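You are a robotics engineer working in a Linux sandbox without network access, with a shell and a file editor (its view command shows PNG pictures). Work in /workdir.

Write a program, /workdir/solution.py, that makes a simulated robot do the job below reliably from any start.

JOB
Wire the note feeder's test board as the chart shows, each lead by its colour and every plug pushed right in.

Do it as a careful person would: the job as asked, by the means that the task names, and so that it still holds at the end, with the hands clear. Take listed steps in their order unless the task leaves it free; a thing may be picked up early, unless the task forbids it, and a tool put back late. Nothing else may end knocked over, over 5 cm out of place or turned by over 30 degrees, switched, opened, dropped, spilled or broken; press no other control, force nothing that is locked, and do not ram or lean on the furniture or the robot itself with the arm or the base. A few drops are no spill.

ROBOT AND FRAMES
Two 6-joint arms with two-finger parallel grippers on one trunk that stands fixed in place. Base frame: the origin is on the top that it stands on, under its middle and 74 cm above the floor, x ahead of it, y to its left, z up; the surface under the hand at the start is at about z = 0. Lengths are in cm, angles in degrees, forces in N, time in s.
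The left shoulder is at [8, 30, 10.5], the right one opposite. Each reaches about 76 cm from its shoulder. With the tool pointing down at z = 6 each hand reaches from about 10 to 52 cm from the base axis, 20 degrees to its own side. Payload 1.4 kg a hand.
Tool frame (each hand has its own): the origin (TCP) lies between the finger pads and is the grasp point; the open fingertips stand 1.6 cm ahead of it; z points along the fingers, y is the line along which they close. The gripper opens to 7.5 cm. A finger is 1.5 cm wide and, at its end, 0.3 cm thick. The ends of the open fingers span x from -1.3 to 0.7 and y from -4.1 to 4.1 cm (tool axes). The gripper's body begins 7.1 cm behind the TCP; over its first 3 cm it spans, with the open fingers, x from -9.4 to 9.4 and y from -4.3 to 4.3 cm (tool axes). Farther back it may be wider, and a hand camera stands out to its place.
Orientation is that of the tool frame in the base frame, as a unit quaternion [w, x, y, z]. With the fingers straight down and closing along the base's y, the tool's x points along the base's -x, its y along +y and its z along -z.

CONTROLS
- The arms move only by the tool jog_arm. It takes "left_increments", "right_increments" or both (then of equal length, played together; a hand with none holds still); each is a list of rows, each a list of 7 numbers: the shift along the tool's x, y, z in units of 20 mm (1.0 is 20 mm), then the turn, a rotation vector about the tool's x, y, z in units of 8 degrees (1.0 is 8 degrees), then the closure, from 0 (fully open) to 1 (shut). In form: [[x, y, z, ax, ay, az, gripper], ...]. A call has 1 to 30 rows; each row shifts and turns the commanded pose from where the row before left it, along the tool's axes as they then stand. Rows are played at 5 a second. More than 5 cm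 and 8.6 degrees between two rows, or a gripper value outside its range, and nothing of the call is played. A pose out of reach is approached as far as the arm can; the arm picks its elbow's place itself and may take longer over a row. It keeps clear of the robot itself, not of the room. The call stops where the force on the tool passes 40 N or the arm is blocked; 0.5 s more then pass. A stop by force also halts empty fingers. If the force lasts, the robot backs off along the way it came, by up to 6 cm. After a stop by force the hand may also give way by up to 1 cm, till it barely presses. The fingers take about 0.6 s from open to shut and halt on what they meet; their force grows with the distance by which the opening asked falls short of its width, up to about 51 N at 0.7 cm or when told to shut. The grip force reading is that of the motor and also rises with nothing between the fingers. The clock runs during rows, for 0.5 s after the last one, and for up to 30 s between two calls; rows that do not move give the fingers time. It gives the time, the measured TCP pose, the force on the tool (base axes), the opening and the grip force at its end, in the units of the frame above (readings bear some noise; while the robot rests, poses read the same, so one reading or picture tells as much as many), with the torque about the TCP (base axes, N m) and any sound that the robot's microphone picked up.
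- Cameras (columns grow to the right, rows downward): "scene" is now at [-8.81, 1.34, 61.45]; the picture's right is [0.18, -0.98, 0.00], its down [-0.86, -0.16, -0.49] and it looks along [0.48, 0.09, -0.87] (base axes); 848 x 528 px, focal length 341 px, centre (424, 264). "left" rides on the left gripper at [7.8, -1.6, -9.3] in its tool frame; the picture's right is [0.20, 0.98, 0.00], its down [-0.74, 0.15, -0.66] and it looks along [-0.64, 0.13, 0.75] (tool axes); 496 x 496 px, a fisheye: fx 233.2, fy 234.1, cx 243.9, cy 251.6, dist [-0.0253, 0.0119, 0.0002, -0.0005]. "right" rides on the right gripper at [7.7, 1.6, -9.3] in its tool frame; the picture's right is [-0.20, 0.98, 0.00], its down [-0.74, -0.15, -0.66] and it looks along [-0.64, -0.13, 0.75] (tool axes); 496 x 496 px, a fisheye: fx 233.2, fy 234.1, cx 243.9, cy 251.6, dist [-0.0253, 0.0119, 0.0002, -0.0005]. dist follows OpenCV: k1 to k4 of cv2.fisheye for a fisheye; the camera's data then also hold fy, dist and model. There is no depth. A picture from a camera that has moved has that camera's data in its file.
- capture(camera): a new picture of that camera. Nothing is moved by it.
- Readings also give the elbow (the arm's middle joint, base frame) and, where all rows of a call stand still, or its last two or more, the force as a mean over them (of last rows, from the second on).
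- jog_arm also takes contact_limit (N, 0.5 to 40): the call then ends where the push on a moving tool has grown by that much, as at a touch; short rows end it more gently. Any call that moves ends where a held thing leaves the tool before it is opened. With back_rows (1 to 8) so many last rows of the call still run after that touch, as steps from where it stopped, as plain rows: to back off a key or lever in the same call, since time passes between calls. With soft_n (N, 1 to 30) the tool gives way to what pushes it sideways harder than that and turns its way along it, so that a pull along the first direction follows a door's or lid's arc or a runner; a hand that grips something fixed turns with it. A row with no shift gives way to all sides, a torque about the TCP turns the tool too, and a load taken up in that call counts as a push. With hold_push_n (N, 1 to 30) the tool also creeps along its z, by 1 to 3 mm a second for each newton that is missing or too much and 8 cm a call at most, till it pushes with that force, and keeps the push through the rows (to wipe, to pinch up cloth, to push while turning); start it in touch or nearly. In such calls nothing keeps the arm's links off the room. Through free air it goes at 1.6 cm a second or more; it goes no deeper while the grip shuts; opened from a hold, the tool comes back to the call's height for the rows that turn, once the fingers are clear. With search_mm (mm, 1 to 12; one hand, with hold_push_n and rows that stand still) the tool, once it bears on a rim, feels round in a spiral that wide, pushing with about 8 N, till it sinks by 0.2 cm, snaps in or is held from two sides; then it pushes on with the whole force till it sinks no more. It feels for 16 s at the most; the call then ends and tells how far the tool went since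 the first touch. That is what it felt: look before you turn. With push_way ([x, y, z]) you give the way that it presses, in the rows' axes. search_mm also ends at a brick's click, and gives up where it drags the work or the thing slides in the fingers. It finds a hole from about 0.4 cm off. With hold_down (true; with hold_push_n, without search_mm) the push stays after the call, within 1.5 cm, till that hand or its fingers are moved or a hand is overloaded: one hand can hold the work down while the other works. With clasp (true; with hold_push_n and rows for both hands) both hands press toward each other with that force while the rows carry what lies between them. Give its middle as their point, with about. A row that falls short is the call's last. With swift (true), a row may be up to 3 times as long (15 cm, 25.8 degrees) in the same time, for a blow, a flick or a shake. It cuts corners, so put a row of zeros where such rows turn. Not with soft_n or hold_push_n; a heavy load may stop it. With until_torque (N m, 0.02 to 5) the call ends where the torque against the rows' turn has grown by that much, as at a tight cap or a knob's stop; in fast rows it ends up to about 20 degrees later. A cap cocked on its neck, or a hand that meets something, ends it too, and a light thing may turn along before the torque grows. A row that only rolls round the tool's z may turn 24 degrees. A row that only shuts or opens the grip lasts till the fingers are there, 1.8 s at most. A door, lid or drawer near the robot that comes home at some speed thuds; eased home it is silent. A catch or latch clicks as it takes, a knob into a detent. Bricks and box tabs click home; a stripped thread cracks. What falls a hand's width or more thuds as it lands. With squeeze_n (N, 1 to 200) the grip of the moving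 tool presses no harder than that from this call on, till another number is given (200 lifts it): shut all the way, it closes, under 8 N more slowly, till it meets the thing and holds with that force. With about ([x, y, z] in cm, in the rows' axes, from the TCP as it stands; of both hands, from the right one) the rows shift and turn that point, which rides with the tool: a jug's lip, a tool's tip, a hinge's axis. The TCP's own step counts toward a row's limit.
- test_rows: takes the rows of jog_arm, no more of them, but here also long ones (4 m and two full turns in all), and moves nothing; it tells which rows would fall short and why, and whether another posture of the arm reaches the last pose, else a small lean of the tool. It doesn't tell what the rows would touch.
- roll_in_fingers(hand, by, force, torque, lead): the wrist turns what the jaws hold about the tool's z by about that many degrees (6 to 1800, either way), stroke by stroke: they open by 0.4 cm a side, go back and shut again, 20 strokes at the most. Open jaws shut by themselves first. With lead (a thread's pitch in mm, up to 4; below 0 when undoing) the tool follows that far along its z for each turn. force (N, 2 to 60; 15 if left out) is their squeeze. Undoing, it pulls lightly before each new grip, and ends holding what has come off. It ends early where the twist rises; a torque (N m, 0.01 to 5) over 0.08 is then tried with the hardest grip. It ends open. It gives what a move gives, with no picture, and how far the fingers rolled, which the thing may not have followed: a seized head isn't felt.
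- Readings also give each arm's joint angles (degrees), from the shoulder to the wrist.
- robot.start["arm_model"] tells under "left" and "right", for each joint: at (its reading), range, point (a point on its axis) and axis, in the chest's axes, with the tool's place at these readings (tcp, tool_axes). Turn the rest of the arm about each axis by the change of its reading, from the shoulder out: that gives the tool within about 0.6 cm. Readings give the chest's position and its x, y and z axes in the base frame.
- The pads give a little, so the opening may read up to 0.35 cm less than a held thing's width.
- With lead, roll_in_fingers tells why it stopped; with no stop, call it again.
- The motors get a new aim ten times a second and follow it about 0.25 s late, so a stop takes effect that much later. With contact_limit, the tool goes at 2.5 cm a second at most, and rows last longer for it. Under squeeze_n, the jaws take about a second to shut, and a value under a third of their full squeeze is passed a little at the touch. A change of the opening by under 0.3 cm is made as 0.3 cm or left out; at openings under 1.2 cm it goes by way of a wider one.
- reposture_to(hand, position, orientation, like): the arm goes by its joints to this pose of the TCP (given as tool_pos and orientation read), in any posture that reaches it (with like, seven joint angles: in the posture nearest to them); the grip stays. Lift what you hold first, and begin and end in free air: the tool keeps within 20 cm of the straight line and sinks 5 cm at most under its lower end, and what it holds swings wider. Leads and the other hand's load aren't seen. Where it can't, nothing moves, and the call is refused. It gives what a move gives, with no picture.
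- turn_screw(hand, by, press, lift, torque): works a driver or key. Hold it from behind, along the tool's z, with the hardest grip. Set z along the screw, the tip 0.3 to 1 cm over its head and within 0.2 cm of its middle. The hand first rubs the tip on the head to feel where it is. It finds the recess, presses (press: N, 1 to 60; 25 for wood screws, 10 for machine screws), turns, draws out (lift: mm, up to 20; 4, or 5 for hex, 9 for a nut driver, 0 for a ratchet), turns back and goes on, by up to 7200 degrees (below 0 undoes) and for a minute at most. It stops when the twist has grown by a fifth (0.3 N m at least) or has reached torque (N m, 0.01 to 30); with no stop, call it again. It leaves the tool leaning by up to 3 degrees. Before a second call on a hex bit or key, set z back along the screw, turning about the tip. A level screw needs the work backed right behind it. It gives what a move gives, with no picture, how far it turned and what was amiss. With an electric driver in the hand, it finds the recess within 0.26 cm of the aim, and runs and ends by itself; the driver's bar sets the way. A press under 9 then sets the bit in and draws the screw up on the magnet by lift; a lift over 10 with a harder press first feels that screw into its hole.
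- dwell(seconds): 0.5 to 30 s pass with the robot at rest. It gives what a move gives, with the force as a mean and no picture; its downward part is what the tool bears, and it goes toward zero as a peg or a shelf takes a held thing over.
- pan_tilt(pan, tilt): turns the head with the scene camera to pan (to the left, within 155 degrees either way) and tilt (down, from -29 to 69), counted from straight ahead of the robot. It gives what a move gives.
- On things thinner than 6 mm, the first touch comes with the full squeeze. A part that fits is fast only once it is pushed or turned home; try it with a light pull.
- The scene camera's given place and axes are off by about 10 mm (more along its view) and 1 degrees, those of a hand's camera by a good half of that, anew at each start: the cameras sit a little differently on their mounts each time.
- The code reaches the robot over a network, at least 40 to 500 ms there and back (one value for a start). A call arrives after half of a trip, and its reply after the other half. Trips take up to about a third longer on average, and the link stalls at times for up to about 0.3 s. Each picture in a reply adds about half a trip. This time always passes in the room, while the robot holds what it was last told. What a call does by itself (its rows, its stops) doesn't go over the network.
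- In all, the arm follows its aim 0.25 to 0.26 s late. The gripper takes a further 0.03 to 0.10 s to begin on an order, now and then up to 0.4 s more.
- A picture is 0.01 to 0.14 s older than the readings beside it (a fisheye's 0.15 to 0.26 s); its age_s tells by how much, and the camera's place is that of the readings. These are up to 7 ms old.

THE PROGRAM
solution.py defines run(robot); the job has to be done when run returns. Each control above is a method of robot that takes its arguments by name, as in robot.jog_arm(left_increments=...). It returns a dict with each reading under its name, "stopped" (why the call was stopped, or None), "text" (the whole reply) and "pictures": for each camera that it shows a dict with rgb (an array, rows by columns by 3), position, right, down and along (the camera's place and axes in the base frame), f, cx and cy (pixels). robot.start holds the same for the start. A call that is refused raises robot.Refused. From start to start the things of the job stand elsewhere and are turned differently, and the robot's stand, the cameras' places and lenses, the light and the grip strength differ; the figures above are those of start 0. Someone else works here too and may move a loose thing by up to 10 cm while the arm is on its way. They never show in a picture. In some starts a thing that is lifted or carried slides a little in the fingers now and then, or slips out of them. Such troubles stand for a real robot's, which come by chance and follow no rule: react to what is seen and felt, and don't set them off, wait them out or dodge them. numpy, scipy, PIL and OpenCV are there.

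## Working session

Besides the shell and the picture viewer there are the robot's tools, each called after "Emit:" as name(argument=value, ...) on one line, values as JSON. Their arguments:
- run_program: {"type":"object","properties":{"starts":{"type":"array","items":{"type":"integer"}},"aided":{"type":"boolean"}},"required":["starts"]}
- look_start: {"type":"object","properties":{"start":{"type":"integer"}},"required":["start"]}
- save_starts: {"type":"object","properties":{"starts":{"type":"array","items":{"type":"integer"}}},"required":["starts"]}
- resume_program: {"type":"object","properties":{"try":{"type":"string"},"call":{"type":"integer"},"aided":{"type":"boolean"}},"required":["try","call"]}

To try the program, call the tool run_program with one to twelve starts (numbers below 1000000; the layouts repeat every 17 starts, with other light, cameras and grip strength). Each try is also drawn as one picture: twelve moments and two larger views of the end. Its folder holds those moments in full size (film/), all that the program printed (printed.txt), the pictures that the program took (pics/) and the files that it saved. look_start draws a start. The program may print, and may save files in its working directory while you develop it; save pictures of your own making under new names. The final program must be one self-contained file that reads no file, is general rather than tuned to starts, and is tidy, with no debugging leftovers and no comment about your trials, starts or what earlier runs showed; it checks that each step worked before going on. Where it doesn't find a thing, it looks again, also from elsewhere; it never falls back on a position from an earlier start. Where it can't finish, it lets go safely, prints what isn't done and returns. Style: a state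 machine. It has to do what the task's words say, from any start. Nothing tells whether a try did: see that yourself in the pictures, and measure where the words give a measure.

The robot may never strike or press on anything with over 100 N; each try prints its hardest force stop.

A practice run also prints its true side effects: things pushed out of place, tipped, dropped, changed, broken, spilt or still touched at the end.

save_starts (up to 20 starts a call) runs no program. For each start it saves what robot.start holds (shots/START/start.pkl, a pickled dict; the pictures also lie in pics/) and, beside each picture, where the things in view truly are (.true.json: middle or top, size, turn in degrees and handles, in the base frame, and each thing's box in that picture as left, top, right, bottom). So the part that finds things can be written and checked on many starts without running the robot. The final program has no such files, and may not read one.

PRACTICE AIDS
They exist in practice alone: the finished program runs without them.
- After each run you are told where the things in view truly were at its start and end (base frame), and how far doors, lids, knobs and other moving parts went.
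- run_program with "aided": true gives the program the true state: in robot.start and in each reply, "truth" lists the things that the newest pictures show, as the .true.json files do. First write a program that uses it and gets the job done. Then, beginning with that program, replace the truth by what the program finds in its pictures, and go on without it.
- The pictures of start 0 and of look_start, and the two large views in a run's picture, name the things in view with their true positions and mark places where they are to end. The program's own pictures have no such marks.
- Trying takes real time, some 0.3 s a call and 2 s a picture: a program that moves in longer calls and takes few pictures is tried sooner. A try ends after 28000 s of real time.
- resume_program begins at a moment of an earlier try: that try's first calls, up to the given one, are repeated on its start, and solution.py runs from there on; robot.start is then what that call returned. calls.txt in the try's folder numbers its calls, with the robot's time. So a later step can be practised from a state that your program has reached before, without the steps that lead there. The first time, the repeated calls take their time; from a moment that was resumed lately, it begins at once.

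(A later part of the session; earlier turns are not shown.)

```bash
cd /workdir; cat src/g_job.py
```

```text
# ----------------------------------------------------------------------------------- the job

def top_grasp(way, lean, pitch=0.0):
    """A plug with this pitch across the tips of a leaning hand, its pin toward the camera (way 1) or not (way -1)."""
    axis = np.array([way * cosd(lean - pitch), 0, sind(lean - pitch)])
    return Plug(np.array([-0.1, 0, 0.95 + 0.5 * abs(sind(lean))]) + 0.8 * axis, axis)


def from_above(plug, way, roll, grasp, back):
    """The tool pose so far back from this grasp of a lying plug, rolled about the plug by so many degrees."""
    closing = turn(plug.axis * math.radians(roll)) @ unit(np.cross(plug.axis, way * UP))
    return holding(grasp, plug.centre, plug.axis, closing, back)


def pin_is_free(grasp):
    """Whether a hand that holds a plug like this leaves the other hand room to take the pin."""
    return grasp.axis[2] > sind(-5 if grasp.axis[0] < 0 else -17)


REAR_GRASP = Plug((0.19, 0, 1.2), (cosd(62), 0, sind(62)))
PIN_GRASP = Plug((0.42, 0, 3.28), (-sind(10), 0, -cosd(10)))
PICK_OPENING = 2.1
BODY_WIDTHS = (0.85, 1.3)                         # readings of a hand that has shut on a plug's body ...
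PIN_WIDTHS = (0.1, 0.6)                           # ... and on its pin
PIN_LENGTH = PLUG_TIP - PLUG_FACE
HOME_GAP = 0.6                                    # a plug that is seen higher over its block has come loose
CLEAR_HEIGHT = 23.0                               # an empty hand that has risen so far is out of the cords
HANGING_HEIGHT = 53.0                             # a lead that hangs from so high passes over the arches
FIRM_PUSH = 30                                    # N
MOST_ALARMS, MOST_RETAKES, MOST_SETBACKS, MOST_STEPS = 3, 3, 40, 500

# Places to search for plugs, in the board's frame.
SEARCH_PLACES = [(30, 3), (-30, 8), (42, 8), (0, 0), (28, -10), (-26, -6), (13, 0), (-13, 0), (28, 17),
                 (-40, 14), (46, -6), (0, 14), (0, -14), (-42, -2), (-26, 20), (56, 6), (42, 22)]

# Where to aim the pin in turn, from the hole's middle: away from the camera, and sideways.
PECKS = [(0, 0), (0, 0), (-0.1, 0), (0.1, 0), (-0.2, 0), (0, 0.1), (0, -0.1), (0.2, 0)]


class Job:
    """The state machine: each state is a method that returns the next one.

    survey, calibrate and plan come once.  Each plug then goes through find, pick, present, clamp,
    regrasp, approach, insert, seat, release and review.  rake and fetch move a plug that lies badly.
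    A plug that has not snapped home, or may have popped out, gets a check and perhaps a retake.
    A setback leads to recover.
    """

    def __init__(self, robot):
        self.robot = robot
        self.left, self.right = Arm(robot, "left"), Arm(robot, "right")
        self.room = None
        self.wiring = {}                          # colour: its two sockets
        self.lying = {}                           # colour: its loose plugs as last seen
        self.todo = None                          # colours, one entry for each plug still to go in
        self.alarms = dict.fromkeys(SOCKETS, 0)   # how often a cord was seen in the way at each socket
        self.retakes = dict.fromkeys(SOCKETS, 0)  # how often the plug in each socket was taken hold of again
        self.home = set()                         # sockets whose plugs have snapped home
        self.unchecked = []                       # sockets to look at because a plug was heard to pop out
        self.failures = 0                         # setbacks with the plug in work
        self.again = None                         # the state to try again with the plug still in the hand
        self.colour = self.socket = None          # the plug in work and where it is to go
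        self.plug = None                          # its pose in the world while it is clamped or stands
        self.trailing = None                      # where the lead's other plug lies, if that is loose too
        self.station = None                       # centre, axis and upward side of the plug at the handover
        self.closing = None                       # the line along which the left hand closes at the socket
        self.sides_tried = []                     # the lines along which it has closed there before
        self.hole = None                          # the socket's middle as the left camera sees it

    def run(self):
        state, setbacks = self.survey, 0
        for _ in range(MOST_STEPS):
            note("STATE", state.__name__, self.colour, self.socket, "call", self.robot.n, "t", self.robot.clock)  #D
            checkpoint(self, state)  #D
            try:
                state = state()
            except (Setback, self.robot.Refused) as trouble:
                print(f"{state.__name__}: {trouble}")
                note("SETBACK", state.__name__, trouble)  #D
                state, setbacks, self.failures = self.recover, setbacks + 1, self.failures + 1
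            if state is None or setbacks > MOST_SETBACKS:
                break
        self.finish()

    # ---- things that many states do

    def other(self, arm):
        return self.right if arm is self.left else self.left

    def park(self, arm, withdraw=False):
        """Take the hand out of the way, unless it is there; with withdraw it first opens and draws back."""
        q = arm.chain.home + (0, -0.3, 0.15, 0, 0, 0)
        q[0] = math.radians(55 if arm is self.left else 0) * arm.chain.axes[0, 2]
        if self.room is None:
            arm.go(q)
        elif np.abs(arm.q - q).max() > 0.1:
            if withdraw:
                arm.let_go()
            self.room.travel(arm, q, speed=20.0, rest=0)

    def keeper(self):
        """The hand that holds the plug, if one does."""
        return next((arm for arm in (self.left, self.right) if arm.holds), None)

    def heard(self, sound):
        """Whether this sound has been heard since it was last asked about."""
        heard = sound in self.left.sounds | self.right.sounds
        for arm in (self.left, self.right):
            arm.sounds.discard(sound)
        return heard

    def chance(self):
        """A random cost that grows with the setbacks, so that a step is not tried the same way for ever."""
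        return RANDOM.uniform(0, self.failures)

    def sight(self, arm, plug, screens=()):
        """What is known of the plug after another look with this hand's camera."""
        seen = observe(arm.look(), self.colour, plug, screens)
        if seen is None:
            raise Setback(f"the {arm.name} camera does not show the {self.colour} plug where it was")
        note("    belief", arm.name, seen.centre, seen.axis, "truth", true_plug(self, seen))  #D
        return seen

    def take_body(self, arm, plug):
        """Shut the hand on the body of this plug."""
        opening = arm.opening
        arm.grip(0.0)
        width = arm.width
        if not BODY_WIDTHS[0] < width < BODY_WIDTHS[1]:
            arm.grip(opening)
            raise Setback(f"the {arm.name} hand shut to {width:.1f} cm, not on a plug's body")
        arm.load = plug.into(*arm.pose()).loosen(0.12, 4).loosen(0.5, 10, np.array([0.0, 1, 0]))
        arm.load.between_pads()

    def check_load(self, arm):
        """See that the plug is still in the fingers, and how it sits; gives the picture."""
        arm.wait()
        if not BODY_WIDTHS[0] < arm.width < BODY_WIDTHS[1]:
            raise Setback(f"the {self.colour} plug is no longer in the {arm.name} hand")
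        view = arm.look()
        slips = (0.1, 3), (0.5, 15 if arm.load.axis[2] > 0.7 else 3)
        beliefs = [arm.load.copy().loosen(*slip).between_pads() for slip in slips]
        near, wide = (observe(view, self.colour, belief.out_of(*arm.pose())) for belief in beliefs)
        seen = wide if near is None or wide and wide.quality > max(1.5 * near.quality, 0.14) else near
        if seen is None:
            raise Setback(f"the {self.colour} plug is not seen in the {arm.name} hand")
        arm.load = seen.into(*arm.pose())
        note("    load", arm.load.centre, yaw_of(arm.load.axis[[0, 2]]), arm.load.axis[1], "width", arm.width, "quality", near and near.quality, wide and wide.quality)  #D
        return view

    def crowding(self, place, reach):
        """How far the other loose leads come within reach of this place."""
        points = [plug.at(along) for colour in set(self.todo) - {self.colour}
                  for plug in self.lying.get(colour, []) for along in (1.5, 0, -1.5, -5, -9, -13)]
        return max([0.0] + [reach - math.dist(place, point) for point in points])

    # ---- getting to know the place

    def survey(self):
        """Read the chart and find the board with the head's camera."""
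        for arm in (self.left, self.right):
            arm.opening = 4.0
            self.park(arm)
        for pan, tilt in ((25, 50), (15, 55), (35, 45), (0, 50), (25, 62), (-25, 50)):
            self.robot.pan_tilt(pan=pan, tilt=tilt)
            view = View(self.robot.capture(camera="scene")["pictures"]["scene"])
            chart = read_chart(view)
            board, score = locate_board(view, np.array([32.0, 15, 0]), 45, range(-180, 0, 3))
            if chart and score > 0.45:
                self.wiring, foot = chart
                self.room = Room(board, foot, (self.left, self.right))
                return self.calibrate
        raise Setback("the chart and the board are not both in view")

    def calibrate(self):
        """Look at the sockets from many postures with each hand, and fit the arms' errors to them."""
        room = self.room
        for arm, u, count in ((self.left, 0, 14), (self.right, 6, 12)):
            self.park(self.other(arm))
            arm.errors = np.zeros_like(arm.errors)
            postures, _ = room.viewpoints(arm, room.board.point(u, 0, BLOCK_TOP), 17, 33)
            if len(postures) < count:
                raise Setback(f"the {arm.name} hand has no view of the board")
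            chosen = [postures[0]]
            while len(chosen) < count:
                apart = np.linalg.norm((postures[:, None] - chosen) * (2, 1, 1, 1, 1.5, 0.7), axis=2).min(1)
                chosen.append(postures[apart.argmax()])
            views = []
            while chosen:
                room.travel(arm, chosen.pop(np.abs(chosen - arm.q).max(1).argmin()), rest=3)
                views.append(arm.look())
            seen_before = room.board.centre
            room.board = fit_arm(arm, views, room.board, arm is self.left)
            room.chart.centre += room.board.centre - seen_before
        return self.plan

    def look_over(self, place):
        """Look down on this place from a new viewpoint, with a hand that can; gives the loose plugs by colour."""
        room = self.room
        for steepness, arm in itertools.product((0.9, 0.7), (self.left, self.right)):
            postures, sights = room.viewpoints(arm, place, 19, 29 if room.board.beyond(place) > 0 else 36)
            good = np.linalg.norm(arm.camera_pose(postures)[0] - arm.camera_pose(arm.q)[0], axis=1) > 6
            if (good & (sights[:, 2] < -steepness)).any():
                break
        else:
            return {}
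        self.park(self.other(arm))
        over_edge = np.maximum(0, sights @ (place - room.board.centre) / 20 + 0.15)
        costs = np.abs(postures - arm.q).max(1) / 15 + sights[:, 2] + 0.3 * over_edge - good
        room.travel(arm, postures[costs.argmin()], rest=3)
        view, found = arm.look(), {}
        room.follow_board(view)
        for colour in set(self.todo or self.wiring):
            plugs = [plug.loosen(1.0, 0, unit(plug.centre - view.p)) for plug in spot_plugs(view, colour, room)]
            if plugs:
                found[colour] = plugs
        note("  look_over", arm.name, place, view.tag, {c: [(p.centre.round(1).tolist(), round(float(p.quality), 2)) for p in found[c]] for c in found})  #D
        return found

    def plan(self):
        """See where the leads lie, and order the work: the inner sockets from the back, then the outer ones."""
        for u, v in SEARCH_PLACES:
            if len(self.lying) < len(self.wiring):
                self.lying = self.look_over(self.room.board.point(u, v)) | self.lying
        ends = {colour: min(SOCKETS[name] for name in names) for colour, names in self.wiring.items()}
        self.todo = sorted(2 * list(ends), key=lambda colour: (abs(ends[colour][0]), -ends[colour][1], ends[colour]))
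        restrict(self)  #D
        note("  plan", self.todo)  #D
        return self.find

    # ---- picking a plug up

    def find(self):
        """Look for the next plug, first where it was last; one that keeps failing is left till later."""
        if self.failures > 5:
            self.todo, self.failures = sorted(self.todo, key=self.todo[0].__eq__), 0
        self.colour = self.todo[0]
        anchor = self.room.leash = self.room.anchor(self.colour)
        places = [self.room.board.point(u, v) for u, v in SEARCH_PLACES]
        if self.colour in self.lying:
            last = at_height(np.mean([plug.centre for plug in self.lying[self.colour]], 0), 0)
            places = [last] + sorted(places, key=lambda place: math.dist(place, last))
        for place in places:
            if anchor is None or math.dist(place, anchor) < CORD_LENGTH + 8:
                if self.confirm(self.look_over(place).get(self.colour)):
                    return self.pick
        raise Setback(f"no loose {self.colour} plug is to be seen")

    def confirm(self, plugs):
        """Whether some of these plugs are seen alike from another viewpoint too, which a cord in the air is not."""
        for _ in range(3):
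            if not plugs:
                break
            alike = [plug for plug in plugs for old in self.lying.get(self.colour, [])
                     if math.dist(plug.centre, old.centre) < 1.6 and plug.axis @ old.axis > 0.7]
            self.lying[self.colour] = alike[:2 if self.room.leash is None else 1] or plugs
            if alike:
                return True
            plugs = self.look_over(plugs[0].centre).get(self.colour)
        return False

    def grasps(self, arm, plug, ways=(1, -1), rolls=(0, -22, 22)):
        """The ways in which this hand can take the plug from above, as (cost, way, roll, grasp)."""
        pitch = math.degrees(math.asin(plug.axis[2]))
        for way, roll, lean in itertools.product(ways, rolls, (-30, -22, -12, 0, 8, 16, 24, 31)):
            grasp = top_grasp(way, lean, pitch)
            postures = [arm.solve(*from_above(plug, way, roll, grasp, back), margin=0.5) for back in (-0.4, 4.5)]
            if all(q is not None for q in postures):
                points, tips = arm.outline(postures[0], PICK_OPENING), hand_points(PICK_OPENING)[:, 2] > 0
                points[tips, 2] = points[tips, 2].clip(plug.at(-0.8)[2] + 0.3)
                room = self.room.clearance(points).min()
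                if room > -0.4:
                    detour = arm is self.right or not pin_is_free(grasp)
                    end_on = max(0.0, unit(grasp.centre - arm.mount[0]) @ grasp.axis - 0.8)
< truncated lines 275-499 >
...EAR_GRASP, 4.0), (REAR_GRASP, 1.5)):
            if grasp is not REAR_GRASP and left.solve(*pose(grasp, back)) is None:
                continue
            if back > 3:
                self.room.travel(left, left.posture(*pose(grasp, back)), rest=3)
            else:
                left.settle(*pose(grasp, back), within=0.2)
            plug = self.sight(left, plug.loosen(0.1, 2).square_to(up), right.solids())
        left.settle(*pose(REAR_GRASP, 0))
        self.take_body(left, plug)
        self.again = self.approach
        self.park(right, withdraw=True)
        self.check_load(left)
        return self.approach

    # ---- plugging in

    def upright(self, tip, grasp=None, back=0.0):
        """The left hand's pose with the held pin pointing down at this point."""
        return holding(grasp or self.left.load, tip + PLUG_TIP * UP, -UP, self.closing, back)

    def choose_side(self, hole, grasp, far_end):
        """Choose from which side the left hand works at this socket: with room, a view of the hole, and the
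        cord's far end away from the camera, which must not come under an arch."""
        room, left, options = self.room, self.left, []
        cord = at_height(far_end - hole, 0) / max(1.0, math.dist(far_end, hole))
        for yaw in range(0, 360, 10):
            self.closing = np.cross(heading(yaw), UP)
            deep = left.solve(*self.upright(hole - PIN_LENGTH * UP, grasp), margin=12)
            high = left.solve(*self.upright(hole + 4 * UP, grasp), margin=3)
            if deep is not None and high is not None and room.cord_slack(left, high, left.load) > 0:
                p, R = left.pose(deep)
                points = p + hand_points(2.4) @ R.T
                gap = min(room.clearance(points, but=self.socket).min(), (room.fixed_clearance(points).min() - 2) / 3)
                camera = left.camera_pose(deep)[0]
                sight = np.linspace(hole, camera + PIN_LENGTH * UP, 20)[3:]
                score = (min(gap, 1.0) + 3 * min(room.clearance(sight, but=self.socket).min(), 1.0)
                         + 0.3 * min(room.cord_slack(left, np.linspace(left.q, high, 20), left.load).min(), 0.0)
                         - 0.5 * heading(yaw) @ cord + min(left.chain.margin(high), 16) / 20
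                         + 0.6 * min(room.headroom(camera) - 2.5, 0.0)
                         - sum(ramp(self.closing @ tried, 0.7, 0.9) for tried in self.sides_tried))
                if gap > 0.3:
                    options.append((score, self.closing))
        if not options:
            raise Setback(f"the left hand cannot get at socket {self.socket}")
        self.closing = max(options, key=lambda option: option[0])[1]

    def approach(self):
        """Bring the pin over its socket: from above the arches, or in low so that a loose end stays on the table."""
        room, left = self.room, self.left
        self.socket = self.first_socket()
        hole = room.board.socket(self.socket)
        if room.leash is None:
            spot = self.free_spot(hole)
            self.choose_side(hole, left.load, spot)
            self.lay_out(spot, hole, np.cross(UP, self.closing))
            entries = [hole + 9 * unit(at_height(spot - hole, 0)) + 4.5 * UP]
        else:
            self.choose_side(hole, left.load, room.leash)
            entries = [at_height(hole, z) for z in range(22, 11, -2) if math.dist(left.pose()[0][:2], hole[:2]) > 10]
        self.sides_tried.append(self.closing)
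        for tip in entries:
            q = left.solve(*self.upright(tip), margin=3)
            if q is not None and room.cord_slack(left, q, left.load) > 0.5:
                room.travel(left, q, speed=10.0, rest=0)
                break
        note("  approach", yaw_of(np.cross(UP, self.closing)) - room.board.yaw, np.degrees(left.posture(*self.upright(hole + 4 * UP))))  #D
        room.travel(left, left.posture(*self.upright(hole + 4 * UP)), speed=10.0, rest=3)
        return self.insert

    def insert(self):
        """Touch the block beside the socket, see from there where the hole is, and set the pin into it."""
        left, board = self.left, self.room.board
        view = self.check_load(left)
        if self.room.follow_board(view):
            raise Setback("the board has been moved")
        rings = self.room.rings(view, board)
        if self.socket not in rings:
            raise Setback(f"socket {self.socket} is not seen where it was")
        hole = self.hole = view.hit(rings[self.socket], BLOCK_TOP)
        note("    hole", hole - board.socket(self.socket))  #D
        if math.dist(hole, board.socket(self.socket)) > 0.45:
            self.room.board = board.fitted(view, rings)
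        away = unit(at_height(hole - view.p, 0))
        aim = hole + board.axes @ (math.copysign(0.8, away @ board.axes[:, 0]), 0.4 * away @ board.axes[:, 1], 0)
        if self.peck(aim) > 0.4:
            raise Setback(f"the pin met nothing beside socket {self.socket}")
        drift = self.see_miss(level=True) - (aim - hole)
        for along, across in PECKS:
            aim = hole + along * away + across * np.cross(UP, away) - drift
            if self.peck(aim) > 0.25:
                if self.alarms[self.socket] < MOST_ALARMS and self.cord_in_way():
                    self.alarms[self.socket] += 1
                    raise Setback(f"a cord lies under the plug at socket {self.socket}")
                return self.seat
            drift += 0.55 * (self.see_miss() - (aim - hole) - drift)
        raise Setback(f"the pin does not enter socket {self.socket}")

    def peck(self, aim):
        """Lower the pin lightly on this point, each joint coming the same way each time; gives how deep it got."""
        left = self.left
        high, low, deep = (left.need(*self.upright(aim + z * UP)) for z in (1.6, 0.6, -0.4))
        way = np.where(deep - high > math.radians(-0.2), 1, -1)
        lag = way * (JOINT_FRICTION + JOINT_PLAY)
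        start = low - way * np.maximum(abs(low - high), math.radians(1.3))
        path = [high - lag, start - lag, start - lag, low + lag, deep + lag, deep + lag + left.give(deep, -2.5 * UP)]
        if not left.follow(path, speed=3.0, rest=2):
            raise Setback(f"the left arm was stopped over socket {self.socket}")
        note("    peck", aim - self.hole, "depth", BLOCK_TOP - left.place(left.load.tip)[2], left.force, "truth", true_tip(self))  #D
        return BLOCK_TOP - left.place(left.load.tip)[2]

    def see_miss(self, level=False):
        """By how much the pin, standing on the block, is seen to miss the hole; level takes its length from that."""
        left = self.left
        view = left.look()
        seen = observe(view, self.colour, left.load.copy().loosen(0.1, 3).out_of(*left.pose()))
        if seen is None or seen.axis[2] > -cosd(9):
            raise Setback("the plug is not seen upright over its socket")
        tip, ring = view.hit(view.project(seen.tip), BLOCK_TOP), find_ring(view, self.hole, 0.4)
        if level:
            seen.centre += tip - seen.tip
            left.load = seen.into(*left.pose())
        note("    miss", tip - (self.hole if ring is None else view.hit(ring, BLOCK_TOP)), ring is not None, "tilt", np.degrees(seen.axis[:2]), "truth", true_tip(self))  #D
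        return tip - (self.hole if ring is None else view.hit(ring, BLOCK_TOP))

    def cord_in_way(self):
        """Whether a loose cord, which is thin unlike a shadow, runs so near the socket that the plug would pinch it."""
        view = self.left.look()
        facing = yaw_of(view.p - self.hole)
        arc = self.hole + 1.05 * np.array([[heading(facing + angle) for angle in range(-135, 136, 5)]])
        hues = [view.sample(view.hue(colour), arc)[0] for colour in set(self.todo)]
        note("    cord", view.tag, np.array([ndimage.white_tophat(hue, 9)[3:-3].max() for hue in hues]))  #D
        return any(ndimage.white_tophat(hue, 9)[3:-3].max() > 0.85 for hue in hues)

    def push(self):
        """Push the held plug down, a little harder row by row, and ease off."""
        left = self.left
        hole = at_height(left.place(left.load.tip), BLOCK_TOP)
        mouth = left.need(*self.upright(hole))
        for force in range(6, 46, 4):
            depth = min(BLOCK_TOP - left.place(left.load.tip)[2] + 0.3, PIN_LENGTH + 0.1)
            q = left.need(*self.upright(hole - depth * UP))
            moved = left.follow([left.lead(q, mouth) + left.give(q, -force * UP)], speed=3.0)
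            note("    push", force, moved, left.place(left.load.tip) - hole, left.force, left.sounds)  #D
            if not moved or left.force[2] > FIRM_PUSH:
                break
        left.reset_aim()
        note("    eased", left.place(left.load.tip) - hole, left.force)  #D

    def seat(self):
        """Push the plug till it is heard to snap home, letting it right itself between the pushes."""
        left = self.left
        self.push()
        self.room.seated[self.socket], self.sides_tried = self.todo.pop(0), []
        if self.trailing is not None:
            self.lying[self.colour] = [Plug(self.hole + 21 * unit(self.trailing - self.hole), UP)]
        with contextlib.suppress(Setback):        # if the plug is not gripped again, check sees what became of it
            for _ in range(3):
                if "snap" in left.sounds:
                    break
                plug = Plug(left.place(left.load.centre), -UP)
                left.grip(1.8)
                left.look()  #D
                note("    truth", true_tip(self))  #D
                self.take_body(left, plug)
                self.push()
        left.let_go()
        left.look()  #D
        note("    released", left.sounds, true_tip(self))  #D
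        if self.heard("snap"):
            self.home.add(self.socket)
            self.failures = 0
        return self.release

    def release(self):
        """Rise out of the cords; one that has looped over the gripper's rail holds the hand down and is tipped off."""
        left = self.left
        p, R = left.pose()
        ahead = unit(at_height(R[:, 0], 0))
        for tip in (0, 15, 30, -15, 45):
            with contextlib.suppress(Setback):
                if tip:
                    note("!! shed", tip)  #D
                    left.slide(p + tip / 8 * ahead, turn(math.radians(tip) * np.cross(ahead, UP)) @ R)
                left.rise(CLEAR_HEIGHT)
                return self.review
        raise Setback("a cord is caught on the left hand")

    # ---- plugs that are not home

    def review(self):
        """Choose what comes next: a look at a socket that is in doubt, the next plug, or the end."""
        if self.heard("pop"):
            self.unchecked = list(self.room.seated)
        proud = [name for name in self.room.seated if name not in self.home and self.retakes[name] < MOST_RETAKES]
        self.unchecked = [name for name in self.unchecked if name in self.home]
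        if not proud and not self.unchecked:
            return self.find if self.todo else None
        self.socket = (proud or self.unchecked).pop()
        self.colour, self.hole = self.room.seated[self.socket], self.room.board.socket(self.socket)
        self.room.leash = self.trailing = None
        return self.check

    def unseat(self):
        """Put the socket in work back on the list."""
        self.todo.insert(0, self.room.seated.pop(self.socket))
        self.lying[self.colour] = [Plug(self.hole, UP)]
        self.room.leash = self.room.anchor(self.colour)

    def standing(self, view):
        """The plug that this view shows standing in the socket in work, or None."""
        block = self.hole + box((-1, 1), (-1, 1), (-2, -0.15))
        belief = Plug(self.hole + (PLUG_FACE + 0.3) * UP, -UP, 0.06, 1).loosen(0.4, 0, UP)
        plug = observe(view, self.colour, belief, [block])
        return plug if plug and plug.quality > 0.18 else None

    def check(self):
        """Look at the socket from several sides; a proud plug is pushed again, one that is gone is sought."""
        left, self.plug = self.left, None
        self.park(self.right)
        for q in self.room.viewpoints(left, self.hole, 17, 30, steepest=0.82)[0][:5]:
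            self.room.travel(left, q, rest=3)
            view = left.look()
            self.plug = self.standing(view)
            note("    check", view.tag, self.socket, self.plug and (self.plug.at(PLUG_FACE) - self.hole, self.plug.quality), "truth", true_tip(self))  #D
            if self.plug:
                if self.plug.at(PLUG_FACE)[2] > BLOCK_TOP + HOME_GAP:
                    self.home.discard(self.socket)
                break
            if self.room.follow_board(view):
                self.hole = self.room.board.socket(self.socket)
                return self.check
            if find_ring(view, self.hole, 0.5, least=0.85) is not None:
                self.home.discard(self.socket)
                break
        if self.socket in self.home:
            return self.review
        if self.plug is None:
            self.unseat()
            raise Setback(f"no plug is seen standing in socket {self.socket}")
        self.retakes[self.socket] += 1
        return self.retake

    def retake(self):
        """Take hold again of a plug that stands part way in."""
        left, plug = self.left, self.plug
        self.choose_side(self.hole, REAR_GRASP, self.hole)
        left.opening = 2.4
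        self.room.travel(left, left.posture(*self.upright(plug.tip, REAR_GRASP, 4.0)), rest=3)
        for back in (1.5, 0.0):
            plug = self.sight(left, plug.loosen(0.08, 1))
            left.settle(*self.upright(plug.tip, REAR_GRASP, back), within=0.12)
        self.take_body(left, plug)
        self.unseat()
        self.again = self.approach
        return self.seat

    # ---- when a step has failed, and at the end

    def clear_hands(self, keeper=None):
        for arm in (self.right, self.left):
            if arm is not keeper:
                self.park(arm, withdraw=True)

    def recover(self):
        """Part the hands; try the step again with the plug in hand, or lay it down and begin anew."""
        for arm in (self.left, self.right):
            arm.wait()
        keeper = self.keeper()
        self.clear_hands(keeper)
        if keeper is None:
            return self.survey if self.todo is None else self.review
        keeper.rise(CORD_TOP + 2)
        return self.again if self.failures % 2 else self.fetch

    def finish(self):
        """Leave the hands empty and clear, and tell what is not done."""
        for step in (self.recover, self.fetch, self.clear_hands):
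            try:
                step()
            except (Setback, self.robot.Refused) as trouble:
                print(f"finish: {trouble}")
        missing = [name for name in SOCKETS if name not in self.home]
        print(f"Not done: no plug has snapped home at {', '.join(missing)}." if missing else "All eight plugs are in.")


def run(robot):
    Job(robot).run()
```

```bash
cd /workdir; sed -n 272,502p src/g_job.py
```

```text
                if room > -0.4:
                    detour = arm is self.right or not pin_is_free(grasp)
                    end_on = max(0.0, unit(grasp.centre - arm.mount[0]) @ grasp.axis - 0.8)
                    awkward = abs(lean - 6 - pitch / 4) / 12 + 0.4 * way + abs(roll) / 15 + 15 * end_on
                    strained = max(0.0, 4 - arm.chain.margin(np.array(postures)).min())
                    hooked = max(0.0, 1 - self.room.headroom(arm.camera_pose(postures[0])[0]))
                    yield awkward + (strained + hooked) / 2 + 5 * max(0.0, 0.7 - room) + 10 * detour, way, roll, grasp

    def first_socket(self):
        """The socket for the plug in work: of its lead's free ones, the left one or the back one."""
        free = [name for name in self.wiring[self.colour] if name not in self.room.seated]
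        return min(free, key=lambda name: SOCKETS[name][0] - SOCKETS[name][1])

    def curls_back(self, plug):
        """Whether, with this plug seated first, the cord's own bend would draw the other one toward the board."""
        side = SOCKETS[self.first_socket()][0]
        return any(side * np.cross(plug.axis, other.centre - plug.centre)[2] > 0 for other in self.lying[self.colour])

    def pick(self):
        """Take the plug across its body; the right hand only fetches what the left cannot reach."""
        plugs = self.lying[self.colour]
        burdens = [self.crowding(plug.at(-0.8), 2.5) + 2.5 * self.curls_back(plug) for plug in plugs]
        options = [(cost + burden + self.chance(), arm, plug, *how) for arm in (self.left, self.right)
                   for plug, burden in zip(plugs, burdens) for cost, *how in self.grasps(arm, plug)]
        cost, *best = min(options, key=lambda option: option[0], default=[math.inf])
        at_edge = -2 < self.room.board.beyond(plugs[0].centre) < 2.5
        if at_edge and self.room.leash is not None and cost > 4 - self.chance() and any(self.sweeps()):
            return self.rake
        if not options:
            raise Setback(f"neither hand can get at the {self.colour} plug")
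        arm, plug, way, roll, grasp = best
        note("  pick", arm.name, plug.centre, plug.axis, way, roll, yaw_of(grasp.axis[[0, 2]]), "cost", cost, self.curls_back(plug))  #D
        rest = [other.centre for other in plugs if other is not plug] + [plug.at(-8)]
        self.trailing = rest[0] if self.room.leash is None else None
        self.park(self.other(arm))
        for hand in (self.left, self.right):
            hand.reset_aim()
        arm.opening = PICK_OPENING
        self.room.travel(arm, arm.posture(*from_above(plug, way, roll, grasp, 4.5)), rest=3)
        for back in (1.8, 0.9):
            plug = self.room.rest_on_ground(self.sight(arm, plug.loosen(0.25, 4)))
            grasp = min(self.grasps(arm, plug, [way], [roll]), key=lambda option: option[0], default=[grasp])[-1]
            arm.settle(*from_above(plug, way, roll, grasp, back), within=0.2)
        arm.slide(*from_above(plug, way, roll, grasp, -0.3))
        note("    down", arm.pose()[0] - from_above(plug, way, roll, grasp, 0)[0], arm.force)  #D
        self.take_body(arm, plug)
        self.again = self.present if arm is self.left else self.fetch
        arm.withdraw(4.0)
        self.check_load(arm)
        return self.again

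    def sweeps(self):
        """The strokes with which the left hand can sweep the plug off the board's edge, as lists of joint vectors."""
        left, board = self.left, self.room.board
        place = board.local(self.lying[self.colour][0].centre)[:2]
        across = (np.abs(place) - BOARD_HALF).argmax()
        outward = np.sign(place[across]) * board.axes[:, across]
        edge = board.point(*place) + (0.9 - board.beyond(board.point(*place))) * outward
        stroke = [edge + out * outward + z * UP for out, z in ((0, 7.5), (0, 4.5), (0, 1.9), (2.5, 1.9), (5.5, 1.9))]
        for lean, along in itertools.product((0.3, 0.1, -0.1), (1, -1)):
            path = [left.solve(p, frame(-UP - lean * outward, along * np.cross(UP, outward))) for p in stroke]
            if all(q is not None for q in path):
                if self.room.fixed_clearance(left.outline(np.array(path), 0.0)).min() > 1.5:
                    yield path

    def rake(self):
        """Sweep a plug that lies at the board's edge out onto the table, with the shut fingers."""
        left, path = self.left, min(self.sweeps(), key=lambda _: self.chance())
        self.park(self.right)
        left.opening = 0.0
        self.room.travel(left, path[0])
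        left.settle(*left.pose(path[1]))
        left.follow([left.lead(q, last) for last, q in zip(path[1:], path[2:])], speed=4.0)
        left.look()  #D
        left.rise(10)
        left.opening, self.failures = PICK_OPENING, self.failures + 1
        return self.find

    def fetch(self):
        """Lay the held plug on a free spot of the table, where the left hand can take it well."""
        arm, room = self.keeper(), self.room
        if arm is None:
            return self.find
        load = arm.load
        height = max(FINGER_APEX[2], load.tip[2], load.rear[2]) + 0.7

        def cost(spot):
            return (self.crowding(spot, 8) + abs(math.dist(spot, self.left.base) - 36) / 3
                    + math.dist(spot, arm.pose()[0]) / 10 + self.chance())

        turns = [frame(-UP, heading(yaw)) for yaw in range(0, 360, 30)]
        for spot in sorted((room.board.point(u, v) for u in (-32, -26, 26, 32) for v in range(-10, 15, 4)), key=cost):
            for R in sorted(turns, key=lambda R: (self.left.base - spot) @ R @ load.axis):
                low, high = (arm.solve(at_height(spot, z), R, margin=5) for z in (height, height + 7))
                if low is None or high is None:
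                    continue
                if room.gap(arm, high) > 1.5 and room.cord_slack(arm, high, load) > -1:
                    room.travel(arm, high, speed=10.0)
                    arm.go(low, speed=6.0)
                    self.lying[self.colour] = [load.out_of(*arm.pose())]
                    arm.let_go()
                    return self.find
        arm.let_go()
        raise Setback("there is no free spot to lay the plug down")

    # ---- carrying

    def lifted(self, place, height, camera=None):
        """A posture with the left hand so high over this place, its camera turned as nearly that way as may be."""
        base = self.left.base
        inward, radius = yaw_of(base - place), min(math.dist(base[:2], place[:2]), 68 - height / 3)
        roll = 70 if camera is None else np.clip((yaw_of(camera) - inward + 180) % 360 - 180, -95, 95)
        return self.left.aloft(at_height(base - radius * heading(inward), height), frame(-UP, heading(inward + roll)))

    def free_spot(self, hole):
        """A place on the table beside the board for the loose end of a lead that goes into this socket."""
        board = self.room.board
        side = np.sign(board.local(hole)[0])

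        def cost(spot):
            return (self.crowding(spot, 10) + 0.5 * max(0.0, abs(math.dist(spot, self.left.base) - 35) - 5)
                    + 0.1 * abs(board.local(spot)[1] - 6))

        spots = [at_height(hole, 0) + 23 * side * heading(board.yaw + angle) for angle in range(-30, 31, 5)]
        return min(spots, key=cost)

    def lay_out(self, spot, hole, camera=None):
        """Lift the whole lead, lower its loose end on the spot, and draw it straight toward the hole."""
        left, inward = self.left, unit(at_height(hole - spot, 0))
        note("  swing", self.trailing, spot, self.room.board.local(spot))  #D
        self.room.travel(left, self.lifted(self.trailing, 25))
        left.go(self.lifted(self.trailing, HANGING_HEIGHT), rest=2)
        left.go(self.lifted(spot, HANGING_HEIGHT, camera), rest=8)
        via = [self.lifted(spot, height, camera) for height in (40, 28)]
        left.go(self.lifted(spot + 8 * inward, 20, camera), via, speed=8.0)
        self.trailing = spot

    # ---- taking the plug again from behind

    def handover_poses(self, centre, axis, up):
        """Tool poses at the handover: left showing the pin, left from behind, right on the pin."""
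        side = np.cross(up, axis)
        return (holding(self.left.load, centre, axis, -np.sign(self.left.load.axis[0]) * side),
                holding(REAR_GRASP, centre, axis, -side), holding(PIN_GRASP, centre, axis, up))

    def handover_fits(self, *station):
        """Whether both hands reach their poses at this station with degrees to spare, room, and a slack cord."""
        needs = (self.left, None, 5, 4), (self.left, REAR_GRASP, 5, 10), (self.right, None, 8, 12)
        for (p, R), (arm, grasp, back, spare) in zip(self.handover_poses(*station), needs):
            near, far = arm.solve(p, R, margin=spare), arm.solve(p - back * R[:, 2], R, margin=spare / 2)
            if near is None or far is None:
                return False
            if self.room.gap(arm, near) < 2 or self.room.cord_slack(arm, near, grasp) < 0:
                return False
        return True

    def present(self):
        """Hold the pin out to the right hand."""
        room, left = self.room, self.left
        if not pin_is_free(left.load):
            return self.fetch
        if room.leash is None and room.board.local(self.trailing)[0] < BOARD_HALF[0]:
            hole = room.board.socket("MOTOR +")
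            self.lay_out(self.free_spot(hole), hole)
        wish = np.minimum(room.board.point(26, 5, 20), (33, math.inf, math.inf))
        if room.leash is not None:
            wish = at_height(room.leash + 14 * unit(at_height(wish - room.leash, 0)), 24)
            if at_height(left.pose()[0] - room.leash, 0) @ (wish - room.leash) < 0:
                room.travel(left, self.lifted(room.leash, 26, left.base - room.leash), speed=12.0, rest=0)
        for offset in sorted(RANDOM.normal(0, 1.3, (1200, 5)), key=np.linalg.norm):
            centre = wish + offset[:3] * (5, 5, 2)
            axis = heading(yaw_of(centre - left.base) - 57 + 10 * offset[3])
            up = turn(axis * math.radians(48 + 8 * offset[4])) @ UP
            if self.handover_fits(centre, axis, up):
                self.station = centre, axis, up
                note("  station", centre, yaw_of(axis), up, offset)  #D
                room.travel(left, left.posture(*self.handover_poses(*self.station)[0]), speed=10.0, rest=3)
                return self.clamp
        return self.fetch

    def clamp(self):
        """Take the pin with the right hand."""
        left, right = self.left, self.right
        self.check_load(left)
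        if not pin_is_free(left.load):
            return self.fetch
        held = left.load.out_of(*left.pose())
        closing = np.cross(left.pose()[1][:, 1], held.axis)
        closing *= np.sign(closing @ self.station[2])
        plug = held.copy().loosen(0.3, 2)
        note("    left belief", plug.centre, plug.axis, "truth", true_plug(self, plug))  #D

        def pose(back):
            return holding(PIN_GRASP, plug.centre, plug.axis, closing, back)

        right.opening = 2.2
        far = next((back for back in (8, 6) if right.solve(*pose(back)) is not None), 4.5)
        self.room.travel(right, right.posture(*pose(far)), speed=18.0, rest=0)
        for back in (4.0, 1.8):
            right.settle(*pose(back), within=0.3)
            plug = observe(right.look(), self.colour, plug.loosen(0.08, 1), left.solids()) or plug
            note("    right belief", plug.centre, plug.axis)  #D
        back = 0.0
        for _ in range(3):
            right.grip(1.6)
            right.settle(*pose(back))
            right.look()  #D
            right.grip(0.0)
            note("    clamped", right.width, right.force, left.force)  #D
            if PIN_WIDTHS[0] < right.width < PIN_WIDTHS[1]:
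                right.load = PIN_GRASP.copy()
                self.plug = held.loosen(0.2, 4).square_to(right.pose()[1][:, 1])
                return self.regrasp
            back += 0.5 if right.width > PIN_WIDTHS[1] else -0.35
        right.grip(2.2)
        raise Setback("the right hand does not get hold of the pin")

    def regrasp(self):
        """Let go with the left hand and take the body again from behind."""
        left, right, plug = self.left, self.right, self.plug.copy()
        up = right.pose()[1][:, 1]
        left.let_go(2.8, 5.0)
        self.again = self.regrasp

        def pose(grasp, back):
            return holding(grasp, plug.centre, plug.axis, -np.cross(up, plug.axis), back)

        for grasp, back in ((top_grasp(1, 20), 4.5), (REAR_GRASP, 4.0), (REAR_GRASP, 1.5)):
            if grasp is not REAR_GRASP and left.solve(*pose(grasp, back)) is None:
                continue
            if back > 3:
```

```bash
cd /workdir; cat src/a_head.py src/b_arm.py
```

```text
"""Wire the note feeder's test board as its chart shows.

The left hand picks each plug up from above.  The right hand then holds it by the pin while the
left hand takes it again from behind, and the left hand pushes it into its socket.  Both hand
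cameras are first calibrated on the board's sockets.

Lengths are in cm and forces in N.  Angles are in degrees, joint vectors in radians.  World poses
are those of the base frame, with the table top at z = 0.
"""
import contextlib
import functools
import itertools
import math

import cv2
import numpy as np
from scipy import ndimage
from scipy.optimize import least_squares
from scipy.spatial import ConvexHull, cKDTree
from scipy.spatial.transform import Rotation

UP = np.array([0.0, 0.0, 1.0])
RANDOM = np.random.default_rng(0)


class Setback(Exception):
    """A step did not work; the message says what was seen or felt."""


# ---------------------------------------------------------------------------------- geometry

def unit(v):
    v = np.asarray(v, float)
    return v / np.linalg.norm(v, axis=-1, keepdims=True)


def cosd(angle):
    return math.cos(math.radians(angle))


def sind(angle):
    return math.sin(math.radians(angle))


def heading(yaw, rise=0.0):
    """Unit vector with this compass angle and this rise over the level."""
    return np.array([cosd(yaw) * cosd(rise), sind(yaw) * cosd(rise), sind(rise)])


def yaw_of(v):
    return math.degrees(math.atan2(v[1], v[0]))


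def turn(rotvec):
    return cv2.Rodrigues(np.asarray(rotvec, float))[0]


def rotvec(R):
    return Rotation.from_matrix(R).as_rotvec()


def frame(z, x):
    """Axes with this z, and x as near to the given one as can be."""
    z = unit(z)
    x = unit(x - np.dot(x, z) * z)
    return np.column_stack([x, np.cross(z, x), z])


def at_height(point, z):
    return np.array([point[0], point[1], z])


def ramp(value, low, high):
    return np.clip((value - low) / (high - low), 0.0, 1.0)


# -------------------------------------------------------------------------------------- arms

JOINTS = [0, 1, 3, 4, 5, 6]                       # the readings list one joint that never moves
JOINT_STIFFNESS = np.array([80.0, 80, 80, 10, 10, 10])          # N m per radian
JOINT_FRICTION = np.radians([0.3, 0.5, 0.5, 0.6, 0.5, 0.5])     # how far a motor trails its command
JOINT_PLAY = np.radians([0.15, 0.04, 0.04, 0.05, 0.07, 0.06])   # how far a link trails its motor
JOINT_TOLERANCE = np.radians([0.06, 0.06, 0.08, 0.12, 0.12, 0.4])
JOINT_SAG = np.array([0, 0.6, 0.2, 0.6, 0.7, 0.2])              # degrees with the hand's weight ...
SAG_LEVER = np.array([1, 40, 40, 15, 10, 4])                    # ... this far from the joint
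HAND_MASS_CENTRE = np.array([-4.0, 0, -12])
WALL = -40.0                                      # y that nothing may pass: a wall stands beside the right arm
FULL_OPENING = 7.5
FINGER_APEX = np.array([0.57, 0.0, 1.55])         # the corner of a tip that its camera sees foremost ...
APEX_INSET = 0.17                                 # ... lies this far behind the pad


@functools.lru_cache
def hand_points(opening):
    """Points of the tool frame that outline fingers, gripper body, wrist and camera."""
    y = opening / 2
    flare = min(y + 2.5, 4.3)
    lines = [[(0.6, y + 0.3, 1.6), (1, y + 0.9, -1.8), (1.3, y + 2.8, -5.5), (0.5, 4.3, -7.1), (0, 4, -19)],
             [(-0.6, y + 0.3, 1.6), (-4, y + 1.5, -2.8), (-8.3, flare, -4.5), (-9.4, 4.3, -7.1), (-8, 4, -19)],
             [(0, y, 1.6), (-4, y, -2.8), (-8.3, min(y, 1), -4.5), (-9.4, 1, -7.1)],
             [(-4, y + 1.5, -2.8), (-4.5, 4.6, -6), (-4.5, 4.6, -19)],
             [(0.5, 1, -9), (6.4, 1, -8), (9.2, 1, -8), (9.2, 1, -10.8)],
             [(6.4, 2.8, -8), (9.2, 2.8, -8), (9.2, 2.8, -10.8)]]
    side = np.vstack([np.linspace(a, b, 2 + int(math.dist(a, b) / 1.5))
                      for line in lines for a, b in zip(line, line[1:])])
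    return np.vstack([side, side * (1, -1, 1)])


def box(xs, ys, zs):
    return np.array(list(itertools.product(xs, ys, zs)), float)


def gripper_solids(opening):
    """The two fingers and the gripper's body as convex solids in the tool frame."""
    tip, waist = box((-0.55, 0.6), (0, 0.3), [1.55]), box((-3, 0.9), (0, 1.0), [-1.8])
    root = box((-6, 1.2), (0, 2.8), [-5.6])
    return [(np.vstack(part) + (0, opening / 2, 0)) * (1, side, 1) for part in ((tip, waist), (waist, root))
            for side in (1, -1)] + [box((-9.4, 1.0), (-4.6, 4.6), (-5.6, -20))]


class Chain:
    """One arm's kinematics as its motors report them."""

    def __init__(self, model, chest, chest_axes):
        axes = np.array(chest_axes).T
        self.home = np.radians(model["at"])[JOINTS]
        self.range = np.radians(model["range"])[JOINTS]
        self.points = np.array(model["point"])[JOINTS] @ axes.T + chest
        self.axes = unit(np.array(model["axis"])[JOINTS] @ axes.T)
        self.cross = np.cross(np.eye(3), self.axes[:, None])
        self.tcp = axes @ model["tcp"] + chest
        self.tool = Rotation.from_matrix(axes @ np.array(model["tool_axes"]).T).as_matrix()

    def links(self, q):
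        """Tool position and axes, joint places and axes, for one joint vector or a stack of them."""
        angles = (q - self.home)[..., None, None]
        turns = np.eye(3) + np.sin(angles) * self.cross + (1 - np.cos(angles)) * (self.cross @ self.cross)
        R, t, points, axes = np.broadcast_to(np.eye(3), (*q.shape[:-1], 3, 3)), np.zeros(3), [], []
        for i, (point, axis) in enumerate(zip(self.points, self.axes)):
            points.append(R @ point + t)
            axes.append(R @ axis)
            R = R @ turns[..., i, :, :]
            t = points[-1] - R @ point
        return R @ self.tcp + t, R @ self.tool, np.stack(points, -2), np.stack(axes, -2)

    def forward(self, q):
        return self.links(q)[:2]

    def levers(self, q, point, force):
        """Torque on each joint of a force at this point of the tool frame."""
        p, R, points, axes = self.links(q)
        return (axes * np.cross((p + R @ point)[..., None, :] - points, force)).sum(-1)

    def inverse(self, p, R, q):
        """The joint angles near q that give this pose, or None."""
        weight = np.array([1, 1, 1, 15, 15, 15.0])
        for _ in range(30):
            here, tool, points, axes = self.links(q)
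            error = weight * np.r_[p - here, cv2.Rodrigues(R @ tool.T)[0].ravel()]
            if np.linalg.norm(error) < 0.005:
                return q
            J = weight[:, None] * np.vstack([np.cross(axes, here - points).T, axes.T])
            step = J.T @ np.linalg.solve(J @ J.T + 0.3 * np.eye(6), error)
            q = q + step * min(1.0, 0.5 / np.abs(step).max())
        return None

    def margin(self, q):
        """Degrees to the nearest joint limit; a nearly straight elbow, or one near the wall, counts like a limit."""
        to_limit = np.degrees(np.minimum(q - self.range[:, 0], self.range[:, 1] - q).min(-1))
        to_straight = (np.maximum(np.degrees(q[..., 2]) - 18, 0) / 10) ** 2
        to_wall = 4 * (self.links(q)[2][..., 2, 1] - 4 - WALL)
        return np.min([to_limit, to_straight, to_wall], 0)


class Arm:
    """One arm: its readings, its calibration and the commands sent to it."""

    # Calibration vector: camera shift and turn, joint offsets, shift and turn of the base, sag.
    SPREAD = np.array([0.7] * 3 + [1.0] * 3 + [1.5] * 6 + [0.7, 0.7, 0.3] + [0.3] * 3 + [0.3] * 5)

    def __init__(self, robot, name):
        start = robot.start
        self.robot, self.name = robot, name
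        self.chain = Chain(start["arm_model"][name], start["chest position"], start["chest axes"])
        self.base = at_height(self.chain.points[0], 0.0)
        self.errors = np.zeros(len(self.SPREAD))
        self.q = self.chain.home
        self.sounds = set()                       # what has been heard during this arm's moves
        self.read(start)
        self.aim = self.reading                   # the joint vector of the commanded pose ...
        self.aim_known = True                     # ... which the robot alters when a pose is out of reach
        self.opening = FULL_OPENING
        self.load = None                          # the plug that the hand holds, in the tool frame
        p, R = self.chain.forward(self.reading)
        camera = View(start["pictures"][name])
        self.mount = R.T @ (camera.p - p), R.T @ camera.R
        self.cast = np.zeros(3)
        self.cast = View(start["pictures"][name], self).colour_cast()

    def read(self, reply):
        w, x, y, z = reply[self.name + "_orientation"]
        coarse = np.radians(reply[self.name + "_joint angles"])[JOINTS]
        fine = self.chain.inverse(np.array(reply[self.name + "_tool_pos"]),
                                  Rotation.from_quat([x, y, z, w]).as_matrix(), coarse)
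        self.track(coarse if fine is None else fine)
        self.width = reply[self.name + "_width"]
        self.force = np.array(reply[self.name + "_force"])
        self.sounds.update(sound for sound in ("snap", "pop") if sound in reply.get("heard", ""))

    def track(self, reading):
        """The links follow their motors once the play is taken up."""
        self.reading, self.q = reading, np.clip(self.q, reading - JOINT_PLAY, reading + JOINT_PLAY)

    def bends(self, q):
        """How far the joints truly stand from q: their offsets and their sag under the hand's weight."""
        sag = (JOINT_SAG + np.r_[0, self.errors[18:]]) / SAG_LEVER
        return np.radians(self.errors[6:12] + sag * self.chain.levers(q, HAND_MASS_CENTRE, -UP))

    def base_pose(self):
        R = turn(np.radians(self.errors[15:18]))
        return self.base + self.errors[12:15] - R @ self.base, R

    def pose(self, q=None):
        """Where the tool truly is at these joint readings (by default the present ones)."""
        q = self.q if q is None else q
        p, R = self.chain.forward(q + self.bends(q))
        shift, tilt = self.base_pose()
        return p @ tilt.T + shift, tilt @ R

    def camera_pose(self, q):
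        p, R = self.pose(q)
        return p + R @ (self.mount[0] + self.errors[:3]), R @ turn(np.radians(self.errors[3:6])) @ self.mount[1]

    def place(self, point):
        """A point of the tool frame in the world."""
        p, R = self.pose()
        return p + R @ point

    def outline(self, q=None, opening=None):
        """The hand's outline points in the world, for one joint vector or a stack of them."""
        p, R = self.pose(q)
        points = hand_points(self.opening if opening is None else opening)
        if self.load:
            points = np.vstack([points, self.load.tip])
        return p[..., None, :] + points @ np.swapaxes(R, -1, -2)

    def solve(self, p, R, near=None, margin=2.0):
        """Joint readings at which the tool truly has this pose, or None."""
        shift, tilt = self.base_pose()
        p, R = tilt.T @ (p - shift), tilt.T @ R
        if near is None:
            near = self.chain.home.copy()
            bearing = math.radians(yaw_of(p - 17 * R[:, 2] - self.base))
            near[0] = bearing * self.chain.axes[0, 2]
            twist = self.chain.forward(near)[1].T @ R
            near[5] -= math.atan2(twist[1, 0] - twist[0, 1], twist[0, 0] + twist[1, 1])
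        q = self.chain.inverse(p, R, near)
        if q is None:
            return None
        q = (q - self.bends(q - self.bends(q)) + math.pi) % (2 * math.pi) - math.pi
        return q if self.chain.margin(q) >= margin else None

    def posture(self, p, R, near=None):
        """Joint readings for a pose that has to be reached."""
        q = self.solve(p, R, near, margin=0.5)
        if q is None:
            raise Setback(f"the {self.name} arm cannot reach {np.round(p, 1)}")
        return q

    def aloft(self, p, R):
        """Joint readings for this high pose, with the tool swung outward no more than it must be."""
        outward = unit(at_height(p, 0) - self.base)
        for lean in np.radians(range(0, 120, 10)):
            q = self.solve(p + 5 * math.sin(lean) * outward, turn(lean * np.cross(outward, UP)) @ R, margin=3)
            if q is not None:
                return q
        raise Setback(f"the {self.name} arm cannot rise to {np.round(p, 1)}")

    def need(self, p, R):
        """Joint readings for a pose close to the present one."""
        return self.posture(p, R, self.q)

    def give(self, q, force):
        """How far beyond q the joints must be commanded for the held pin to exert this force."""
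        return self.chain.levers(q, self.load.tip, force) / 100 / JOINT_STIFFNESS

    def rows(self, path, speed):
        """jog_arm rows that take the commanded pose through these joint vectors."""
        rows, last = [], self.aim
        for goal in path:
            count = 1
            while True:
                poses = [self.chain.forward(last + (goal - last) * i / count) for i in range(count + 1)]
                steps = np.array([[*(Ra.T @ (b - a) / 2), *(np.degrees(rotvec(Ra.T @ Rb)) / 8)]
                                  for (a, Ra), (b, Rb) in zip(poses, poses[1:])])
                load = max(np.linalg.norm(steps[:, :3], axis=1).max() * 10 / speed,
                           np.linalg.norm(steps[:, 3:], axis=1).max())
                if load <= 1:
                    break
                count = int(count * load) + 1
            rows += steps.tolist()
            last = goal
        return rows

    def send(self, rows, **options):
        """Play the rows; False if the arm was stopped or fell short."""
        closure = 1 - self.opening / FULL_OPENING
        for i in range(0, len(rows), 30):
            part = [[*map(float, row), float(closure)] for row in rows[i:i + 30]]
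            reply = self.robot.jog_arm(**{self.name + "_increments": part}, **options)
            self.read(reply)
            if reply["stopped"] or any("out of reach" in key for key in reply):
                self.aim_known = bool(reply["stopped"])
                if reply["stopped"] or np.linalg.norm(self.force) < 10:
                    self.aim = self.reading
                return False
        return True

    def follow(self, path, speed=14.0, rest=1, **options):
        """Command these joint vectors in turn, at so many cm a second; False if stopped."""
        rows = self.rows(path, speed) + [[0.0] * 6] * rest
        self.aim = path[-1]
        return self.send(rows, **options)

    def lead(self, q, start):
        """The command that brings the joints from start to q against their friction."""
        return q + (JOINT_FRICTION + JOINT_PLAY) * np.clip((q - start) / math.radians(0.25), -1, 1)

    def reset_aim(self):
        """Make the present pose the commanded one: this ends a push, and the drift of many moves."""
        p, R = self.chain.forward(self.reading)
        x, y, z, w = Rotation.from_matrix(R).as_quat().tolist()
        like = np.insert(np.degrees(self.reading), 2, 0).tolist()
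        try:
            self.read(self.robot.reposture_to(hand=self.name, position=p.tolist(), orientation=[w, x, y, z], like=like))
            self.aim, self.aim_known = self.reading, True
        except self.robot.Refused:
            note("!! reposture refused")  #D
            self.follow([self.reading], speed=3.0, rest=2)

    def is_near(self, q):
        if math.dist(self.pose()[0], self.pose(q)[0]) > 1.0: note("!! miss", self.name, self.pose()[0] - self.pose(q)[0], np.degrees(self.q - q), self.robot.n)  #D
        return math.dist(self.pose()[0], self.pose(q)[0]) < 1.6

    def go(self, q, via=(), **options):
        """Move through free air to q.  If the hand ends up elsewhere, the command has drifted or a cord holds it."""
        if not self.aim_known:
            self.reset_aim()
        origin, start = self.q, via[-1] if len(via) else self.q
        free = self.follow([*via, self.lead(q, start)], **options)
        if free and not self.is_near(q):
            self.reset_aim()
            free = self.follow([self.lead(q, self.q)], speed=6.0) and self.is_near(q)
        if free:
            self.aim = self.aim + 0.12 * np.clip(self.q - q, -0.015, 0.015) * (np.abs(q - start) > 0.05)
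        elif np.abs(self.q - q).max() > min(0.04, 0.15 * np.abs(origin - q).max()):
            back = origin - self.q
            self.follow([self.q + back * 0.15 / max(0.15, np.abs(back).max())], speed=6.0)
            raise Setback(f"the {self.name} arm was stopped on its way")

    def slide(self, p, R, speed=6.0, rest=2):
        """Move straight to this pose."""
        here = self.pose()[0]
        goal, via = self.need(p, R), []
        if math.dist(here, p) > 3:
            via = [self.need((here + p) / 2, self.pose((self.q + goal) / 2)[1])]
        self.go(goal, via, speed=speed, rest=rest)

    def settle(self, p, R, within=0.1):
        """Move straight to this pose and work off what friction leaves of the way."""
        self.slide(p, R)
        goal = self.need(p, R)
        for _ in range(3):
            if math.dist(self.pose()[0], p) < within:
                break
            short = goal - self.q
            onward = np.abs(self.aim - self.reading) > 0.4 * JOINT_FRICTION
            onward &= np.sign(self.aim - self.reading) == np.sign(short)
            aim = np.where(onward, self.aim + short, goal + (0.85 * JOINT_FRICTION + JOINT_PLAY) * np.sign(short))
            self.follow([np.where(np.abs(short) > JOINT_TOLERANCE, aim, self.aim)], rest=2)
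            note("      settle", np.degrees(short), np.degrees(goal - self.q), self.pose()[0] - p)  #D

    def withdraw(self, distance):
        """Move the hand straight back, as far toward this distance as the arm can."""
        p, R = self.pose()
        for share in (1.0, 0.7, 0.4):
            goal = self.solve(p - share * distance * R[:, 2], R, self.q, margin=0.5)
            if goal is not None:
                self.follow([self.lead(goal, self.q)], speed=8.0, rest=0)
                return

    def rise(self, height):
        """Go straight up to this height, if the hand is lower, in stages so that a caught cord is felt early."""
        p, R = self.pose()
        for z in np.arange(height, p[2] + 1, -4.0)[::-1]:
            self.go(self.aloft(at_height(p, z), R), speed=10.0, rest=0)

    def wait(self):
        """Come to rest and take new readings."""
        self.send([[0.0] * 6])

    def grip(self, opening):
        self.opening = opening
        self.wait()

    def let_go(self, opening=2.4, distance=4.0):
        self.grip(opening)
        self.load = None
        self.withdraw(distance)

    @property
    def holds(self):
        return self.load is not None and self.width > 0.1

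    def look(self):
        return View(self.robot.capture(camera=self.name)["pictures"][self.name], self)

    def solids(self):
        p, R = self.pose()
        return [p + solid @ R.T for solid in gripper_solids(self.width)]
```

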